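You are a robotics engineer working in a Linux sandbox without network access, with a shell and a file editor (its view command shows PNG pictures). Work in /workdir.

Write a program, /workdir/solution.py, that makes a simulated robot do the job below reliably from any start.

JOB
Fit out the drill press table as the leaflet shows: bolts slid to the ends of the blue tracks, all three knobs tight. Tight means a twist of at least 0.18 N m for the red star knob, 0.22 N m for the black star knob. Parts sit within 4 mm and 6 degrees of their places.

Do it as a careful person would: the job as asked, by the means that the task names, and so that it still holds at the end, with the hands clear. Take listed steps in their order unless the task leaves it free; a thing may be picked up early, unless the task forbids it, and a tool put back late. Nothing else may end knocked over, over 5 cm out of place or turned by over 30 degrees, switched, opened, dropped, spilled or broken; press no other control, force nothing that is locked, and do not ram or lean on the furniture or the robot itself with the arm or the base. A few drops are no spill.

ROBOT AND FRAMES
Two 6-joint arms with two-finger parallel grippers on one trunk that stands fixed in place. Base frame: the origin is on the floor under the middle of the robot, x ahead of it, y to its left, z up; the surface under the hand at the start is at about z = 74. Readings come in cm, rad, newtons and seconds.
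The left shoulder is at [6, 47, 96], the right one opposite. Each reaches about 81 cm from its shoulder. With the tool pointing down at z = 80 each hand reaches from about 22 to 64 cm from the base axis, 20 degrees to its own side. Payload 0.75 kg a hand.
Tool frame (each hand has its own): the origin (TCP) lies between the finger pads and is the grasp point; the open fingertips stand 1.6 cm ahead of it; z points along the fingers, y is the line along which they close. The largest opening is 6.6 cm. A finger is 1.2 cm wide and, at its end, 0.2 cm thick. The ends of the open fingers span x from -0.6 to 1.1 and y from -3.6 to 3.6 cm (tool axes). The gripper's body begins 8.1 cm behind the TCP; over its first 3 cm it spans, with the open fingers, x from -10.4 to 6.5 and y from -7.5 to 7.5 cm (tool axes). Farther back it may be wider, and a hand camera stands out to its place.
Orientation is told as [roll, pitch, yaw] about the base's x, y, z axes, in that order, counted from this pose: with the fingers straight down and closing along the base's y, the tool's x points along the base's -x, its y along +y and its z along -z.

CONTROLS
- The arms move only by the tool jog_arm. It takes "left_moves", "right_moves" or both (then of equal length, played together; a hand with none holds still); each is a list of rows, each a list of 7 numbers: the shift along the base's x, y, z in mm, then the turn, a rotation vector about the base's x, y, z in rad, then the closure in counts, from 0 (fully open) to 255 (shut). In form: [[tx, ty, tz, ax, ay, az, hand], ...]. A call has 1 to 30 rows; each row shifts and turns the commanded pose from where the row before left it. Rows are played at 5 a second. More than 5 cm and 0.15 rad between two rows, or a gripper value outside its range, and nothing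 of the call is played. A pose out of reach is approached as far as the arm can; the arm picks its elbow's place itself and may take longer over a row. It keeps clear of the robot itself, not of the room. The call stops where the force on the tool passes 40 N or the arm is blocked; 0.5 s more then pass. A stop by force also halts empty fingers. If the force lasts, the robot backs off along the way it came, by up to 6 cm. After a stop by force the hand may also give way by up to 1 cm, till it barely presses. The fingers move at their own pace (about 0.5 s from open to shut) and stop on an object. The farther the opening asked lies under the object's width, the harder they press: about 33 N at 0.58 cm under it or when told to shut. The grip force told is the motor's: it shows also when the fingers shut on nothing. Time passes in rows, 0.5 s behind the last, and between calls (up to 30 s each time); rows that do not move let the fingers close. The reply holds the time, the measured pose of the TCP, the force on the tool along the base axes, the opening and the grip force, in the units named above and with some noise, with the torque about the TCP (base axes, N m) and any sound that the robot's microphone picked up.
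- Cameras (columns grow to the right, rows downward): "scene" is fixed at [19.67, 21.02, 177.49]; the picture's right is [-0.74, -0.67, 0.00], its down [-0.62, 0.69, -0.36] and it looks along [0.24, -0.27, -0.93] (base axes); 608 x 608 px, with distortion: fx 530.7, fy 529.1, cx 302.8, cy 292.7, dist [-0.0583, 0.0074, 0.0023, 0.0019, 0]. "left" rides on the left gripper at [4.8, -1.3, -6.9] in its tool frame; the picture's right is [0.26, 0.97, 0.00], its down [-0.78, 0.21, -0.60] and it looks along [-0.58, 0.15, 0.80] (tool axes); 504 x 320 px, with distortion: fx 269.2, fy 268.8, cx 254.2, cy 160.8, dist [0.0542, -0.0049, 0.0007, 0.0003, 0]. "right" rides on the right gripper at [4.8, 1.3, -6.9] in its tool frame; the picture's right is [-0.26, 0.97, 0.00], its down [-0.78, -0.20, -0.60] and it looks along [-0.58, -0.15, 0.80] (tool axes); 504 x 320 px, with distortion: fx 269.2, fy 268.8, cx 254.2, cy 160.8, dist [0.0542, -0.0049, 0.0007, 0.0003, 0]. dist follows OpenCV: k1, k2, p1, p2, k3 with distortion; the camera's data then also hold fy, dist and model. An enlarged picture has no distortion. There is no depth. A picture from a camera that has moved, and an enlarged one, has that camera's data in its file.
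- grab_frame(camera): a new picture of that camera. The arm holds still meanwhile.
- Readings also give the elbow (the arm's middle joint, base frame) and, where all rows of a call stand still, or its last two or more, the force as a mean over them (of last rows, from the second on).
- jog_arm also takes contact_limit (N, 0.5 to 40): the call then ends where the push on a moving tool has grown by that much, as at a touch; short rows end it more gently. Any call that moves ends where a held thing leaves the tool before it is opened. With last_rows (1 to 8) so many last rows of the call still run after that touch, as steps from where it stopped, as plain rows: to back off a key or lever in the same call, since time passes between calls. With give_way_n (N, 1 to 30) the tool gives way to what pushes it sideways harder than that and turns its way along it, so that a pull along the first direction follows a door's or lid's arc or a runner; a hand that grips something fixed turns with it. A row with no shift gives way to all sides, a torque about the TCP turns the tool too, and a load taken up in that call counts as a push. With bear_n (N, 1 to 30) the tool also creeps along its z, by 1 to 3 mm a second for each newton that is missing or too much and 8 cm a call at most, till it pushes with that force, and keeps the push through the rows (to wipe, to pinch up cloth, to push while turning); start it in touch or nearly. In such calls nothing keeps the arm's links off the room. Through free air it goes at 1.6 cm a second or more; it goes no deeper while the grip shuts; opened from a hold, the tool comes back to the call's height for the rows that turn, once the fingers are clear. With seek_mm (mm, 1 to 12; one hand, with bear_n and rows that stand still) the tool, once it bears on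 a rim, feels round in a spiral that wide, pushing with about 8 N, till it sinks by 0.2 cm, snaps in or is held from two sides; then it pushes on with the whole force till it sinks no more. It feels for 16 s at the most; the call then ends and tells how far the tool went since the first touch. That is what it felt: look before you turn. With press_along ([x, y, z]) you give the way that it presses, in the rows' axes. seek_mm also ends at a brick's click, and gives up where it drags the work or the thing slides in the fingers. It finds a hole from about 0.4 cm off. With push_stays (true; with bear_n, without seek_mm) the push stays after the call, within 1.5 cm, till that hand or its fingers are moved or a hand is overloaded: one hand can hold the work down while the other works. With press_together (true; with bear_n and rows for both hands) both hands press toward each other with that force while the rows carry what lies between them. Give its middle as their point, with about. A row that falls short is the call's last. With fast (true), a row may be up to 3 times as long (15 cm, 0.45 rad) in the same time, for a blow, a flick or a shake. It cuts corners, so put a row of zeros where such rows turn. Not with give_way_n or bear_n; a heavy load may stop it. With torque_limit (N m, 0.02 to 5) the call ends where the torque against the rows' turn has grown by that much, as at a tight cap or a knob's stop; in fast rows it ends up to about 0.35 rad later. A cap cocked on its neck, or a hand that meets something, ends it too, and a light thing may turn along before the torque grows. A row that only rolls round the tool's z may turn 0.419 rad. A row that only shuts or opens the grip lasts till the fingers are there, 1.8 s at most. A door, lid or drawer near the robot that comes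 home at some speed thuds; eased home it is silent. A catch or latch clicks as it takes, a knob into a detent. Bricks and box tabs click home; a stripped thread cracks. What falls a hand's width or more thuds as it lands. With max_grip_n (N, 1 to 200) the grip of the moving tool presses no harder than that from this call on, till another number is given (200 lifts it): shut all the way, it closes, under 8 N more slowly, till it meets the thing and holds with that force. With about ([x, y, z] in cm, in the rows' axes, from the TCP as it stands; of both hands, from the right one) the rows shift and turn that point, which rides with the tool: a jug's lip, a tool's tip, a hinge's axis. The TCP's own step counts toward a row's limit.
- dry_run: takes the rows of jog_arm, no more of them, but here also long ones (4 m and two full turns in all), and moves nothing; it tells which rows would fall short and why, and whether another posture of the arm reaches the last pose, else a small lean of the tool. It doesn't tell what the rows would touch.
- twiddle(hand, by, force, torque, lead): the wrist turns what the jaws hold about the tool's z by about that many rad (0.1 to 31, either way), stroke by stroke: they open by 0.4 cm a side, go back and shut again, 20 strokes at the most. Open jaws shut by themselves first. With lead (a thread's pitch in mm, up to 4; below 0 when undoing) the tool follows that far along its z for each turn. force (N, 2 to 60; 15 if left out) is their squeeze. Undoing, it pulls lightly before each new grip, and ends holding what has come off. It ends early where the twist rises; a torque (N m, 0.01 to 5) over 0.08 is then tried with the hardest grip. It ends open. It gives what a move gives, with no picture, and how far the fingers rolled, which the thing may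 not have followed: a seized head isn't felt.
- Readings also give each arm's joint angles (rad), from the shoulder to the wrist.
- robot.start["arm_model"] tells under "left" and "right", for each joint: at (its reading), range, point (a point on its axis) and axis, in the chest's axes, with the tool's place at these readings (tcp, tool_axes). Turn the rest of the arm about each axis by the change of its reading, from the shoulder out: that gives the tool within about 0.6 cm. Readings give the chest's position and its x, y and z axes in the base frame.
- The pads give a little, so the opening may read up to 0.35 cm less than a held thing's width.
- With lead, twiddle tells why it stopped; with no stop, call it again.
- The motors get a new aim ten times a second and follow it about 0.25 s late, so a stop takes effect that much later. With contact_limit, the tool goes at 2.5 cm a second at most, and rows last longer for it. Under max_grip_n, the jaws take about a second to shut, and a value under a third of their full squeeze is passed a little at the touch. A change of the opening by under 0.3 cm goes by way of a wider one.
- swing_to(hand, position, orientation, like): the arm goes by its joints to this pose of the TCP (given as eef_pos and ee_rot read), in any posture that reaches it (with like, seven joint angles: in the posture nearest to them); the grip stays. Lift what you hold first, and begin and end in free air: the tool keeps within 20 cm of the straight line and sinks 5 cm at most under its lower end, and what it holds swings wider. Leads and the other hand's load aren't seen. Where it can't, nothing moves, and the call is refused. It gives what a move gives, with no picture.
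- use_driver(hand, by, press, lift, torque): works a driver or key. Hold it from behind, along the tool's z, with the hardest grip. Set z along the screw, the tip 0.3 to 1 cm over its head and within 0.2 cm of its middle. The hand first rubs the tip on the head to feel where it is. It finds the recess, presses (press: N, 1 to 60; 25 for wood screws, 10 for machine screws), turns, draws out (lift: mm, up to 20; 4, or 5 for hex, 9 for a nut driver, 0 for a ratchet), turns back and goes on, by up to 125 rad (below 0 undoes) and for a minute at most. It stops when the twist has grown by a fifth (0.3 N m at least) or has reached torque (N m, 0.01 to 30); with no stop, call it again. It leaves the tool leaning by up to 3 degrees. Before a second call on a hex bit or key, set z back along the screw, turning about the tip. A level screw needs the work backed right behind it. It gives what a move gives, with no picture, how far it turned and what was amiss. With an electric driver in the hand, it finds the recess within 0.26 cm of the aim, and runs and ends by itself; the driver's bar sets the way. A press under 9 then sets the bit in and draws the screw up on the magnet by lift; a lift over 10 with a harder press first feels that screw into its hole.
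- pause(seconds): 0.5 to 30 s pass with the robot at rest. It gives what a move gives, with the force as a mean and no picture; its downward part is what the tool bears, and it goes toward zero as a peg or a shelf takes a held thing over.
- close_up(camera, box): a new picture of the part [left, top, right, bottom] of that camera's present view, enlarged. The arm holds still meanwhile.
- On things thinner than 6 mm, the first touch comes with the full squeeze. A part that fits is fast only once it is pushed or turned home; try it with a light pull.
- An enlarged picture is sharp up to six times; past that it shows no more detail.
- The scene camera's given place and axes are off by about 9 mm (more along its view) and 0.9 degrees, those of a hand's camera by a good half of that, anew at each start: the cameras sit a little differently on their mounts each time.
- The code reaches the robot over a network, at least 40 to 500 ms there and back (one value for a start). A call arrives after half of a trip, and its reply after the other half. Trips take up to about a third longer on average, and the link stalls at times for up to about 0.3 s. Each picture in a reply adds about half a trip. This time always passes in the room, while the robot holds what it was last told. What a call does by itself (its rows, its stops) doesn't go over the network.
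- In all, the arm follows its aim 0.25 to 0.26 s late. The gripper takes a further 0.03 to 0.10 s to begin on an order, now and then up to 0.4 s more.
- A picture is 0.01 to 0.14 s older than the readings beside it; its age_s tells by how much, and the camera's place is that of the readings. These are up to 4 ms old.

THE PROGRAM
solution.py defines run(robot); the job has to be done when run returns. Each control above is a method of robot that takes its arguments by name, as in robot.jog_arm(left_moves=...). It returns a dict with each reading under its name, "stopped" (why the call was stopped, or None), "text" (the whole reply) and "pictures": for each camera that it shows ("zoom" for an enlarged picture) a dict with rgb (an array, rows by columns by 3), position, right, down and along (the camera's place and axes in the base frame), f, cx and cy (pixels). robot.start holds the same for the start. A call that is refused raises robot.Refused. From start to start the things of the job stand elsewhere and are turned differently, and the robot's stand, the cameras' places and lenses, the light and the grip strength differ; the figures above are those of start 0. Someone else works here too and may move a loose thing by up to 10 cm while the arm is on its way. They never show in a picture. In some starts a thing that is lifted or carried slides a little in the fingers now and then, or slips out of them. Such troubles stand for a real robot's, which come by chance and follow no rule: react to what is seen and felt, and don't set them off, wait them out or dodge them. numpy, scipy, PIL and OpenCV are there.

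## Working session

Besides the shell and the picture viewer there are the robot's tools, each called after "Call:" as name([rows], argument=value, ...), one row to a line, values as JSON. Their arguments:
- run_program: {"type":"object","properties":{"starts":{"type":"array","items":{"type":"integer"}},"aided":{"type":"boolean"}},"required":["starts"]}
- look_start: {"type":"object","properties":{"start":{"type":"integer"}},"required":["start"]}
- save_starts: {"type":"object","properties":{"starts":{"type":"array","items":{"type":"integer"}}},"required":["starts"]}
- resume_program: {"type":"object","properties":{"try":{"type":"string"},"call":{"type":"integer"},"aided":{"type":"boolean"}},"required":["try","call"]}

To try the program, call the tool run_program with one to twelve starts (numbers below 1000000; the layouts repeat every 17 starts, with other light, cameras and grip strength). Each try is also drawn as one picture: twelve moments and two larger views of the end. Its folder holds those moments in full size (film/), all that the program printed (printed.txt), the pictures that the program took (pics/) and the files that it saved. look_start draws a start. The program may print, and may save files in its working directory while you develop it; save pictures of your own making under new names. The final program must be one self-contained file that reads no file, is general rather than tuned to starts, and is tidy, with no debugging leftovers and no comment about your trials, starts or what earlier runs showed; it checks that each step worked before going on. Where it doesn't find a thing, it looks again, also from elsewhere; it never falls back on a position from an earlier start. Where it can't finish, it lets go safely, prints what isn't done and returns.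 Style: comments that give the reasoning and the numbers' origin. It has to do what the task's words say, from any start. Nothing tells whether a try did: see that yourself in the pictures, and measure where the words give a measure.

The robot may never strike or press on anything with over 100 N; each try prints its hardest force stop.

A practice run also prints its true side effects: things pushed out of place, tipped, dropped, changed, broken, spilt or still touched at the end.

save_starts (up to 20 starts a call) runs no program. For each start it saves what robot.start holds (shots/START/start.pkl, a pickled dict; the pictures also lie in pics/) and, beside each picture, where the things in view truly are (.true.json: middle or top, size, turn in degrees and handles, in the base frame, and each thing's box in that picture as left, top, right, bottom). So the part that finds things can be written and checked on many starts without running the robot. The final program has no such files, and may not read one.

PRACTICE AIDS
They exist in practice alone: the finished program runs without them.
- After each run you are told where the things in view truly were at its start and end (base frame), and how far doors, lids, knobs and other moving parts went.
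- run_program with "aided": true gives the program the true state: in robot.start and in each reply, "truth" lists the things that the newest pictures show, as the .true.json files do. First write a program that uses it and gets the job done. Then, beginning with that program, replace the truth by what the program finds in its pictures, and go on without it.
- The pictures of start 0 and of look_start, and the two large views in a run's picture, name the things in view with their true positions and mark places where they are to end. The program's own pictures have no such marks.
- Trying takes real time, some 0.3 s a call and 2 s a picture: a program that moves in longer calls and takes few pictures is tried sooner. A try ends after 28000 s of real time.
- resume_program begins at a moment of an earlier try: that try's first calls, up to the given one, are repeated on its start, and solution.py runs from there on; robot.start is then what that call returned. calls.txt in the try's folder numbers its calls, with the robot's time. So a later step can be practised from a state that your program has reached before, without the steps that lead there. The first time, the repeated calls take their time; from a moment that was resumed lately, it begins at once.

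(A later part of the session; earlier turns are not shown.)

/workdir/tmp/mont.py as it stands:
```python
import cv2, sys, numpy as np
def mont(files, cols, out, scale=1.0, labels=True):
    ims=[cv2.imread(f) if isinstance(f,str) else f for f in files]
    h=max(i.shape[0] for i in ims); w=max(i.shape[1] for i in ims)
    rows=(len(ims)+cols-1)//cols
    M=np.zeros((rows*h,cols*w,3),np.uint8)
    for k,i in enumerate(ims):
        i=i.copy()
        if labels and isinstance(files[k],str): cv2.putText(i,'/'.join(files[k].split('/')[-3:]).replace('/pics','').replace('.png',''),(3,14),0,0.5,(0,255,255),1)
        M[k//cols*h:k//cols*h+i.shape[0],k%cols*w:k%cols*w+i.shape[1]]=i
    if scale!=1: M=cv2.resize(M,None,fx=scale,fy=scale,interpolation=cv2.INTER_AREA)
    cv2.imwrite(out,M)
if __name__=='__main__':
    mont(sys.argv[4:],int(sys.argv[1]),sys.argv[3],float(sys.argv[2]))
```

```bash
cd /workdir; cat tmp/mockall.txt | cut -c1-260; cat tmp/tr.sh; grep -v confirm runs/016_start4/trace.txt | cut -c1-230 | head -90
```

```text
0: aside: bel knob knob  pulls 0 leans rbo0 lbo18 rbo36 rbo10 lin25 lfe10 rwa31 rwa0 rbl0 lbl0 rbl0 lst0 rre25   [482 t943]
1: aside:  pulls 1 leans lta0 rbo18 rbo36 rbo10 lin0 lfe25 rwa0 rwa0 rbl0 rbl0 lst18 rre0   end; pictures
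2: aside: knob  pulls 1 leans lta0 lbo18 lbo25 lin0 lfe0 lwa31 rwa25 lbl0 rbl18 lbl0   [389 t775]
3: aside: bel knob  pulls 1 leans lfe0 lta0 rbo25 rbo0 lin0 lfe10 rwa31 rwa0 rbl31 rbl0   [339 t638]
4: aside: bel  pulls 1 leans lta25 rbo18 lbo0 lbo0 lbo0 lbo0 lbo0 lbo0 lbo0 lbo0 lbo0 lbo0 lbo0 lbo0 lbo0 lbo0 lbo0 lbo0 lbo0 lbo0 lbo0 lbo0 lbo0 lbo0 lbo0 lbo0 lbo0 lbo0 lbo0 lbo0 lbo0 lbo0 lbo0 lbo0  Giving up: the bolt could not be gripped. end; pictures
5: aside: knob knob block  pulls 1 leans rre0 rta10 rbo18 rbo0 lin0 lfe18 rwa18 rwa0 rbl0 lbl0 rbl0 lst10 rst0 rre0   end; pictures
6: aside: bel knob  pulls 1 leans lin0 rre0 lta0 rbo31 rbo10 rbo10 rbo10 rbo10 rbo10 rbo10 rbo10 rbo10 rbo10 rbo10 rbo10 rbo10 rbo10 rbo10 rbo10 rbo10 rbo10 rbo10 rbo10 rbo10 rbo10 rbo10 rbo10 rbo10 rbo10 rbo10 rbo10 rbo10 rbo10 rbo10 rbo10 rbo10  Giving up: t
7: aside: knob knob  pulls 1 leans rre0 rta18 rbo10 lbo0 rbo0 lin0 lfe10 rwa25 rwa0 rbl0 rbl0 lbl0 lst25 rre0   end; pictures
8: aside: knob bel bel  pulls 1 leans lbl36 lta0 rbo18 lbo10 rbo31 lin0 lfe0 lfe0 rwa10 rwa0 lbl0 rbl0 lst0 rre0   end; pictures
9: aside: knob  pulls 1 leans rta25 rbo25 rbo0 lin18 lfe0 rwa18 rwa0 rbl10 lbl0 rbl0 lst0 rre0   end; pictures
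10: aside: bel bel bel bel bel bel bel bel bel bel bel bel bel bel bel bel bel bel bel bel bel bel bel bel  pulls 1 leans lta10 lbo25 rbo25 lin0 lfe0 rwa0 rwa0 rwa0 rwa0 rwa0 rwa0 rwa0 rwa0 rwa0 rwa0 rwa0 rwa0 rwa0 rwa0 rwa0 rwa0 rwa0 rwa0 rwa0 rwa0 rwa0 rwa0 
11: aside: bel bel bel bel bel bel bel bel bel bel bel bel bel bel bel bel bel bel bel bel bel bel bel bel  pulls 1 leans lta10 rbo25 rbo0 lin25 lfe0 lfe0 lfe0 lfe0 lfe0 lfe0 lfe0 lfe0 lfe0 lfe0 lfe0 lfe0 lfe0 lfe0 lfe0 lfe0 lfe0 lfe0 lfe0 lfe0 lfe0 lfe0 lfe0 
12: aside: bel bel bel bel bel bel bel bel bel bel bel bel bel bel bel bel bel bel bel bel bel bel bel bel  pulls 1 leans lta18 rbo10 rbo31 rbo0 lin10 lfe18 lfe0 lfe0 lfe0 lfe0 lfe0 lfe0 lfe0 lfe0 lfe0 lfe0 lfe0 lfe0 lfe0 lfe0 lfe0 lfe0 lfe0 lfe0 lfe0 lfe0 lfe
13: aside: knob  pulls 1 leans rre0 lta36 rbo18 rbo0 lin18 lfe10 rwa0 rwa0 rbl0 rbl0 lst0 rre0   end; pictures
14: aside: knob knob bel bel bel bel bel bel bel bel bel bel bel bel bel bel bel bel bel bel bel bel bel bel bel bel  pulls 1 leans rbl0 rre0 lta0 rbo25 rbo0 lin18 lfe10 lfe0 lfe0 lfe0 lfe0 lfe0 lfe0 lfe0 lfe0 lfe0 lfe0 lfe0 lfe0 lfe0 lfe0 lfe0 lfe0 lfe0 lfe0 
15: aside: knob bel bel knob block  pulls 1 leans rre0 rta0 rbo0 rbo0 lin0 rin10 lfe0 lfe31 rwa0 rwa0 rbl10 rbl0 rbl0 lst0 rst10 rre0   end; pictures
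16: aside: knob bel bel bel bel bel bel bel bel bel bel bel bel bel bel bel bel bel bel bel bel bel bel bel bel bel  pulls 1 leans rbl0 lta18 rbo10 rbo18 lin0 rin18 lfe0 lfe0 lfe0 lfe0 lfe0 lfe0 lfe0 lfe0 lfe0 lfe0 lfe0 lfe0 lfe0 lfe0 lfe0 lfe0 lfe0 lfe0 lfe0 
#!/bin/bash
# tr.sh run from to : compact trace
grep -v "confirm" /workdir/runs/$1/trace.txt | awk -v a=$2 -v b=$3 '{n=$1; gsub(/[\[#]/,"",n); if (n+0>=a && n+0<=b) print}' | sed 's/  */ /g; s/\[ /[/g; s/true-bel //; s/ \]/]/g' | cut -c1-${4:-200}
[9 t21] calibrate True [0.01 0.45 1.22] <finge 1.00, finge 0.91>
[14 t27] calibrate True [ 0.09 -0.03  0.03] <finge 1.00, finge 1.00>
[128 t275] survey tab 1.0/-0 har 1.1/0 fen 0.8/0 ins 0.7/0 sto 0.9/1 bla 1.4/-0 bla 1.2/-1 red 1.1/1 leaf True off [-11  -3 -13   1 -19 -20] [-18   5 -17  51 -39 -21] <inser -1.00, stop  -1.00, black -1.00, black -1.00, red k 1.00
[128 t275] route [-18.   -4.5   0. ] [] <>
[141 t318] grasp left table True gap 5.44 lean 31 miss [-0.01  0.06 -0.21] <table 0.74 0.80, table 0.64 0.64>
[151 t336] pull tab 0.4/0 har 1.1/0 fen 0.7/1 ins 0.5/1 sto 0.7/1 bla 1.4/-0 bla 1.3/-0 red 1.2/1 leaf True off [ -7  -7  -4  -3 -21 -10] [-16   6 -18  50 -39 -23] <table 0.91>
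[151 t336] route [0. 0. 0.] [] <>
[161 t369] grasp right bolt True gap 0.62 lean 18 miss [0.02 0.02 0.02] <hardw 0.83, bolt 0.77, hardw 0.84, bolt 0.90>
[165 t375] watch miss [ 0.09 -0.33  4.07] [-0. -0. -3.] hand [ 0.    0.   -0.03] F [-0. -1.  4.]  true-bel [-0.06 -0.03 -0.07] y2 tilt 1 <bolt 0.87, table 0.93>
[168 t381] watch miss [-0.05  0.11  0.72] [-0.  0.  0.] hand [-0.04 -0.01  0.01] F [4. 6. 6.]  true-bel [-0.05  0.07  0.08] y2 tilt 0 <bolt 0.93, table 1.00>
[170 t385] watch miss [-0.04  0.17 -0.06] [ 0. -0. -0.] hand [-0.05 -0.01  0.03] F [ 9. 12.  8.]  true-bel [-0.06  0.12  0.06] y2 tilt 0 <bolt 0.95, table 0.98>
[176 t393] inspect False [-15.45 -13.23   0.82] bolt bel [-5.95 -6.99  5.1 ] y-179 t0.0 | true-bel [-0.06  0.04  0.  ] y1 tilt 0 <table 0.82, bolt 0.95>
[176 t393] set_aside bolt bel [-5.95 -6.99  5.1 ] y-179 t0.0 | true-bel [-0.06  0.04  0.  ] y1 tilt 0 <>
[190 t430] grasp left bolt False gap 2.78 lean 1 miss [ 0.23 -0.15  0.74] <table 0.94, bolt 0.91, table 0.79, bolt 0.94>
[202 t453] grasp left bolt True gap 0.61 lean 0 miss [ 0.01 -0.01  0.11] <table 0.93, bolt 0.84, table 0.80, bolt 0.90>
[206 t458] watch miss [0.05 4.   3.83] [-9.  4. -1.] hand [ 0.57 -0.22  0.05] F [ 2. -2.  6.]  true-bel [-0.22 -0.42  0.03] y-1 tilt 0 <bolt 0.71 0.75 0.93, table 0.83>
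[209 t468] watch miss [0.12 0.25 1.04] [ 0. -0.  0.] hand [ 0.57 -0.22 -0.  ] F [ 21. -13.  -4.]  true-bel [-0.27 -0.5  -0.02] y-1 tilt 10 <bolt 0.78, table 0.69 0.70>
[212 t474] watch miss [-0.07  1.25 -0.18] [-1.  1.  1.] hand [ 0.53 -0.22  0.02] F [10. -5. -7.]  true-bel [-0.22 -0.41  0.1 ] y-1 tilt 7 <bolt 0.82, table 0.90>
[219 t488] inspect False [-0.06 -0.35 -0.05] bolt bel [9.44 5.88 4.23] y-179 t0.2 | true-bel [ 0.1  -0.04  0.07] y-0 tilt 0 <table 0.64 0.90, bolt 1.00>
[229 t510] grasp left bolt True gap 0.60 lean 1 miss [ 0.03 -0.03  0.06] <table 0.87, bolt 0.87, table 0.86, bolt 0.97>
[236 t520] inspect True [-0.06 -0.09  0.01] bolt bel [9.45 6.15 4.29] y-179 t0.1 | true-bel [ 0.07 -0.02  0.01] y0 tilt 0 <table 0.87, bolt 0.92>
[246 t546] grasp right bolt True gap 0.61 lean 18 miss [0.   0.   0.02] <hardw 0.90, bolt 0.83, hardw 0.88, bolt 0.91>
[250 t551] watch miss [-0.07  5.86  3.94] [-1.  0.  1.] hand [ 0.03 -0.01 -0.06] F [4. 4. 6.]  true-bel [ 0.05 -0.   -0.01] y1 tilt 0 <bolt 0.83, table 0.89>
[252 t557] watch miss [-0.04 -0.14  1.17] [0. 0. 1.] hand [ 0.01 -0.01 -0.03] F [22. 25. -4.]  true-bel [-0.06  0.05  0.06] y-1 tilt 1 <bolt 0.91, table 0.99>
[255 t562] watch miss [ 0.08  1.73 -0.09] [-1. -0. -0.] hand [-0.02 -0.01  0.  ] F [22. 26. -6.]  true-bel [-0.08  0.15  0.01] y0 tilt 0 <bolt 0.94, table 0.79>
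[262 t575] inspect True [ 0.01 -0.07 -0.03] bolt bel [-9.49  6.17  4.25] y178 t0.1 | true-bel [0.1  0.1  0.05] y2 tilt 0 <table 0.89, bolt 0.98>
[272 t597] !! Trying again: the insert is not where it was. <inser 0.97, inser -1.00 -1.00>
[272 t597] recover False missing ['insert']
[281 t613] recognise insert False <inser 0.97, inser -1.00 -1.00, inser -1.00 -1.00, inser -1.00 -1.00>
[285 t620] relocate insert bel [ 30.99 -18.54   0.68] y-89 t0.0 | true-bel [ 0.13 -0.33  0.02] y-1 tilt 0 <>
[294 t638] grasp left insert True gap 5.50 lean 0 miss [0.07 0.02 0.07] <inser 0.96, inser 0.79>
[298 t645] watch miss [-0.04 -0.05  5.26] [-0. -0. -1.] hand [-0.09  0.01 -0.07] F [ 0. -0.  5.]  true-bel [0.12 0.02 0.14] y-0 tilt 0 <inser 0.98, table 0.80>
[301 t651] watch miss [0.04 0.01 2.01] [ 0. -0. -0.] hand [-0.08  0.01 -0.08] F [ 3. -5.  4.]  true-bel [0.15 0.03 0.09] y-1 tilt 0 <inser 0.93, table 0.86>
[303 t655] watch miss [-0.04  0.02  1.1 ] [ 0.  1. -0.] hand [-0.08  0.01 -0.08] F [ 3. -6.  6.]  true-bel [0.12 0.04 0.1 ] y-1 tilt 1 <inser 0.91, table 0.83>
[309 t663] inspect True [0.03 0.12 0.07] insert bel [ 0.03 -1.08  1.77] y-180 t0.3 | true-bel [ 0.04 -0.16 -0.07] y-0 tilt 0 <table 0.80, inser 0.90>
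[317 t678] grasp left fence True gap 3.96 lean 0 miss [-0.02  0.    0.06] <fence 0.98, fence 0.76>
[321 t687] watch miss [ 0.3  -0.01  8.48] [-0. -1.  0.] hand [-0.    0.01 -0.04] F [-8. 14. -2.]  true-bel [ 0.18 -0.12  0.02] y-0 tilt 0 <fence 0.97, table 0.73 0.75>
[324 t695] watch miss [ 0.25 -0.11  5.37] [-0.  0. -0.] hand [-0.    0.   -0.04] F [ 1. -4.  3.]  true-bel [ 0.1  -0.09  0.03] y-1 tilt 0 <fence 0.96, table 0.64 0.76>
[326 t700] watch miss [ 0.04 -0.1   3.95] [ 0.  0. -0.] hand [-0.01  0.   -0.04] F [ 0. -3.  4.]  true-bel [ 0.   -0.03  0.05] y-1 tilt 1 <fence 0.97, table 0.59 0.68>
[328 t705] watch miss [ 0.09 -0.12 -0.03] [-0.  0. -0.] hand [-0.01  0.   -0.03] F [ 3. -3. 10.]  true-bel [-0.03 -0.03  0.03] y0 tilt 0 <fence 0.96, table 0.81>
[334 t716] inspect False [ 0.02 -0.34  0.02] fence bel [0.03 5.9  5.22] y1 t0.2 | true-bel [ 0.11  0.18 -0.02] y-2 tilt 0 <table 0.85, fence 0.71 0.67>
[334 t716] !! Trying again: the fence does not sit in its place. <>
[334 t716] recover False missing []
[345 t744] grasp left fence True gap 3.95 lean 0 miss [ 0.   -0.01  0.01] <table 0.78, fence 0.98, table 0.73 0.71, fence 0.97>
[349 t748] watch miss [ 0.19 -0.08  8.2 ] [-0. -1. -0.] hand [ 0.04 -0.   -0.01] F [ 12. -18.  -5.]  true-bel [-0.03 -0.08 -0.1 ] y-1 tilt 0 <fence 0.90, table 1.00>
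[352 t755] watch miss [ 0.22 -0.01  5.2 ] [-0. -0.  0.] hand [ 0.04 -0.   -0.01] F [ 1. -3.  3.]  true-bel [ 0.03 -0.07 -0.1 ] y-0 tilt 0 <fence 0.88, table 0.78>
[354 t759] watch miss [-0.06 -0.02  3.94] [0. 0. 0.] hand [ 0.04 -0.   -0.02] F [ 1. -4.  4.]  true-bel [ 0.09 -0.01 -0.04] y-1 tilt 1 <fence 0.93, table 0.81>
[356 t762] watch miss [-0.04 -0.02  0.01] [ 0. -0. -0.] hand [ 0.04 -0.   -0.01] F [ 2. -1.  9.]  true-bel [ 0.1  -0.01 -0.01] y-1 tilt 0 <fence 0.90, table 0.87>
[362 t774] inspect True [-0.03 -0.06 -0.01] fence bel [-0.04  6.18  5.19] y-0 t0.1 | true-bel [0.1  0.02 0.01] y-1 tilt 0 <table 0.83, fence 0.80>
[373 t804] grasp right washer True gap 2.13 lean 31 miss [ 0.12 -0.08  0.01] <hardw 0.93, washe 0.72 0.78, hardw 0.92, washe 0.74 0.76>
[377 t812] watch miss [ 0.08 -0.08  4.83] [-0.  0. -0.] hand [-0.15 -0.01  0.13] F [ -7. -20.   1.]  true-bel [ 0.02 -0.14 -0.  ] y-5 tilt 0 <washe 0.87, table 0.97, bolt 0.88>
[380 t818] watch miss [0.09 0.08 1.57] [ 1. -0. -0.] hand [-0.16 -0.02  0.13] F [3. 7. 5.]  true-bel [ 0.02 -0.06  0.05] y-5 tilt 1 <washe 0.81, table 0.81, bolt 1.00>
[382 t822] watch miss [-0.18  0.05  0.69] [ 0. -0. -0.] hand [-0.15 -0.01  0.14] F [2. 5. 5.]  true-bel [-0.03 -0.03  0.04] y-5 tilt 1 <washe 0.72 0.72 0.72, table 0.78, bolt 1.00>
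[388 t833] inspect True [-0.03  0.07 -0.02] washer bel [9.5  6.1  6.15] y-89 t0.1 | true-bel [ 0.1  -0.1  -0.05] y-6 tilt 0 <table 0.82, washe 0.64 0.71>
[397 t852] grasp right washer True gap 2.14 lean 0 miss [0.02 0.01 0.28] <hardw 0.94, washe 1.00, hardw 0.94, washe 0.80>
[401 t859] watch miss [-0.18 -0.06  4.99] [ 0.  0. -0.] hand [-0.03 -0.02 -0.28] F [ -8. -16.   0.]  true-bel [0.05 0.05 0.12] y-6 tilt 1 <washe 0.74 0.75 0.74, table 0.97, bolt -1.00>
[403 t865] watch miss [0.1  0.07 1.7 ] [-0. -0. -0.] hand [-0.03 -0.01 -0.29] F [2. 3. 6.]  true-bel [ 0.08 -0.01  0.11] y-6 tilt 1 <washe 0.67 0.67 0.67, table 0.98, bolt -1.00>
[405 t870] watch miss [ 0.03 -0.01  0.68] [ 0. -0.  0.] hand [-0.02 -0.01 -0.31] F [-0. -1.  6.]  true-bel [0.02 0.   0.02] y-7 tilt 0 <washe 0.52 0.50 0.50, table 1.00, bolt 0.85>
[411 t880] inspect True [-0.05 -0.04 -0.01] washer bel [-9.44  6.21  6.08] y-168 t0.1 | true-bel [0.05 0.06 0.02] y-6 tilt 0 <table 0.98, washe 0.80>
[419 t897] grasp right black knob True gap 3.54 lean 18 miss [ 0.   -0.    0.06] <black 0.87, black 0.82>
[423 t905] watch miss [-0.02  0.02  4.02] [-1. -1. -0.] hand [ 0.06 -0.01 -0.09] F [3. 5. 5.]  true-bel [-0.03  0.08 -0.02] y0 tilt 0 <black 0.71 0.74 0.73, table 0.97>
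[426 t913] watch miss [ 0.05 -0.1   0.78] [ 0.  0. -0.] hand [ 0.06 -0.01 -0.1 ] F [4. 6. 4.]  true-bel [-0.02  0.1   0.02] y-0 tilt 2 <black 0.81, table 0.84>
[428 t916] watch miss [-0.01 -0.05  0.07] [-0.  0.  0.] hand [ 0.06 -0.   -0.11] F [3. 4. 4.]  true-bel [0.04 0.03 0.03] y0 tilt 1 <black 0.69 0.74 0.73, table 0.78>
[434 t927] inspect False [15.71 12.63 -4.01] black knob bel [-6.04 -6.75  3.5 ] y-0 t0.0 | true-bel [ 0.09  0.04 -0.  ] y0 tilt 0 <table 1.00, black 0.86>
[434 t927] set_aside black knob bel [-6.04 -6.75  3.5 ] y-0 t0.0 | true-bel [ 0.09  0.04 -0.  ] y0 tilt 0 <>
[446 t957] grasp left black knob True gap 3.54 lean 0 miss [-0.02  0.01  0.07] <table 0.95, black 0.90, table 0.83, black 0.85>
[450 t962] watch miss [-0.1   0.24  4.43] [1. 3. 0.] hand [-0.06 -0.04 -0.07] F [ 10. -12.  -5.]  true-bel [ 0.13 -0.07 -0.03] y-1 tilt 4 <black 0.58 0.61 0.60, table 0.92, bolt -1.00>
[453 t972] watch miss [0.07 0.02 1.59] [-0.  1.  0.] hand [-0.05 -0.04 -0.08] F [ 1. -2.  6.]  true-bel [ 0.13 -0.04  0.02] y-1 tilt 1 <black 0.60 0.60 0.60, table 0.96, bolt -1.00>
[455 t978] watch miss [-0.01  0.04  0.55] [-0. -0.  0.] hand [-0.05 -0.04 -0.08] F [ 1. -3.  8.]  true-bel [ 0.13 -0.03  0.06] y-1 tilt 0 <black 0.58 0.59 0.60, table 1.00, bolt -1.00>
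   #456 jog_arm stopped in row 4 (left hand): the torque grew by the amount asked; the commanded pose is now the measured one
[457 t984]   tighten q6 -0.158 tw -0.11 gap 3.54
[458 t985]   tighten q6 -0.127 tw -0.31 gap 3.54
[459 t986]   tighten q6 -0.100 tw -0.54 gap 3.54
[460 t987]   tighten q6 -0.066 tw -0.62 gap 3.59
[461 t988]   tighten q6 -0.022 tw -0.60 gap 3.58
   #462 jog_arm stopped in row 3 (left hand): the torque grew by the amount asked; the commanded pose is now the measured one
[463 t991]   tighten q6 0.271 tw -0.54 gap 3.38
[464 t993]   tighten q6 0.341 tw -0.22 gap 2.48
[465 t994]   tighten q6 0.369 tw -0.33 gap 2.48
[466 t995]   tighten q6 0.402 tw -0.32 gap 2.47
[467 t996]   tighten q6 0.445 tw -0.40 gap 2.47
   #468 jog_arm stopped in row 3 (left hand): the torque grew by the amount asked; the commanded pose is now the measured one
[468 t998] !! Trying again: the black knob is not where it was. <>
[468 t998] recover False missing ['black knob']
[478 t1014] recognise black knob False <table 0.65 0.94, black -1.00 0.03, table 0.92, black 0.02 0.03>
[482 t1023] recognise black knob True <table 0.77, black 0.81>
[482 t1023] relocate black knob bel [9.03 5.64 7.41] y-178 t0.2 | true-bel [0.11 0.15 0.59] y0 tilt 3 <>
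[490 t1042] grasp left black knob True gap 3.52 lean 0 miss [-0.01  0.02  0.02] <table 0.85, black 0.86, table 0.90, black 0.68 0.68>
[494 t1046] watch miss [0.01 0.13 5.06] [ 0. -1.  0.] hand [ 0.18  0.04 -0.4 ] F [ 11. -14.  -4.]  true-bel [ 0.11 -0.07  0.09] y0 tilt 0 <black 0.61 0.63 0.65, table 0.89, bolt -1.00>
[497 t1056] watch miss [-0.11  0.02  1.36] [-0.  0.  0.] hand [ 0.18  0.04 -0.41] F [ 2. -2.  7.]  true-bel [ 0.13 -0.08  0.09] y1 tilt 1 <black 0.68 0.70 0.68, table 0.92, bolt -1.00>
```

```bash
cd /workdir/runs/016_start4; grep confirm trace.txt | head -40 | cut -c1-100; ls o0* | sed -n 1,45p | tr '\n' ' '; python3 ../../tmp/mont.py 3 0.9 /tmp/m.png $(ls o0184* o0186* o0197* o0199* o0206* o0209* 2>/dev/null)
```

```text
   confirm leaflet [68.5 20. ] 0.80 -1.00 1.29
   confirm leaflet [68.5 17. ] 0.80 -1.00 1.29
   confirm leaflet [69.   8.5] 0.35 -1.00 0.00
   confirm leaflet [68.5 12. ] 0.26 -1.00 0.00
   confirm table [56.5 11.5] 0.63 0.45 1.56
   confirm hardware board [ 53.  -17.5] 0.79 0.68 1.67
   confirm fence [50.  32.5] 0.52 0.01 0.52 0.88 1.37
   confirm fence [54. 32.] 0.33 0.39 0.31 0.01 0.00
   confirm fence [40. 39.] 0.12 0.01 0.08 0.04 0.00
   confirm fence [47.5 46.5] 0.26 0.01 0.27 0.01 0.00
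   confirm insert [43. 45.] 0.98 1.94
   confirm stop block [59.  50.5] 0.23 0.00
   confirm stop block [ 63.5 -23. ] 0.06 0.00
   confirm black knob [ 38. -32.] 0.14 0.00
   confirm black knob [ 34.  -23.5] 0.11 0.00
   confirm black knob [ 64.  -21.5] -1.00 0.00
   confirm black knob [32.  11.5] -1.00 0.00
   confirm black knob [ 38. -32.] 0.15 0.00
   confirm black knob [ 34.  -23.5] 0.11 0.00
   confirm black knob [ 64.  -21.5] -1.00 0.00
   confirm black knob [32.  11.5] -1.00 0.00
   confirm red knob [ 64.5 -24.5] 0.12 0.00
   confirm red knob [34.  -0.5] -1.00 0.00
   confirm red knob [ 58.  -61.5] -1.00 0.00
   confirm red knob [35.  9.] -1.00 0.00
   confirm stop block [29.5  5. ] -1.00 0.00
   confirm stop block [28.5 13.5] 0.02 0.00
   confirm stop block [29.5 27.5] -1.00 0.00
   confirm stop block [32.  -4.5] 0.01 0.00
   confirm black knob [ 35. -25.] 0.37 0.00
   confirm black knob [22.5 17.5] 0.15 0.00
   confirm black knob [ 33.  -17.5] 0.23 0.00
   confirm black knob [28.5 15. ] -1.00 0.00
   confirm black knob [ 35. -25.] 0.33 0.00
   confirm black knob [22.5 17.5] 0.13 0.00
   confirm black knob [ 33.  -17.5] 0.20 0.00
   confirm black knob [28.5 15. ] -1.00 0.00
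   confirm red knob [31.5 11.5] -1.00 0.00
   confirm red knob [29.   3.5] -1.00 0.00
   confirm red knob [28.5  9.5] -1.00 0.00
o0006_1.jpg o0008_2.jpg o0011_3.jpg o0013_4.jpg o0116_5.jpg o0119_6.jpg o0125_7.jpg o0128_8.jpg o0134_9.jpg o0137_0.jpg o0151_1.jpg o0157_2.jpg o0159_3.jpg o0165_4.jpg o0168_5.jpg o0170_6.jpg o0176_7.jpg o0184_8.jpg o0187_9.jpg o0195_0.jpg o0198_1.jpg o0206_2.jpg o0209_3.jpg o0212_4.jpg o0219_5.jpg o0223_6.jpg o0226_7.jpg o0236_8.jpg o0242_9.jpg o0244_0.jpg o0250_1.jpg o0252_2.jpg o0255_3.jpg o0262_4.jpg o0269_5.jpg o0289_6.jpg o0292_7.jpg o0298_8.jpg o0301_9.jpg o0303_0.jpg o0309_1.jpg o0313_2.jpg o0315_3.jpg o0321_4.jpg o0324_5.jpg 
```

View /tmp/m.png

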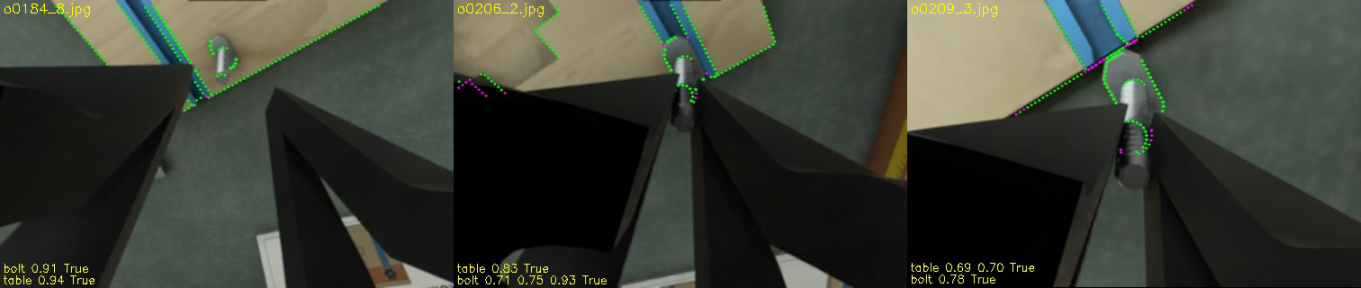

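```bash
cd /workdir; wc -l src/*.py
```

```text
   121 src/a_base.py
   155 src/b_solid.py
   122 src/c_parts.py
   212 src/d_edges.py
   161 src/dev.py
   162 src/e_belief.py
    28 src/exp13.py
    21 src/exp14.py
    23 src/exp15.py
    65 src/exp6.py
    22 src/exp7.py
    25 src/exp8.py
    34 src/exp9.py
   307 src/f_arm.py
    79 src/g_search.py
   236 src/h_cell.py
   247 src/i_handle.py
   127 src/j_plan.py
   343 src/k_job.py
  2490 total
```

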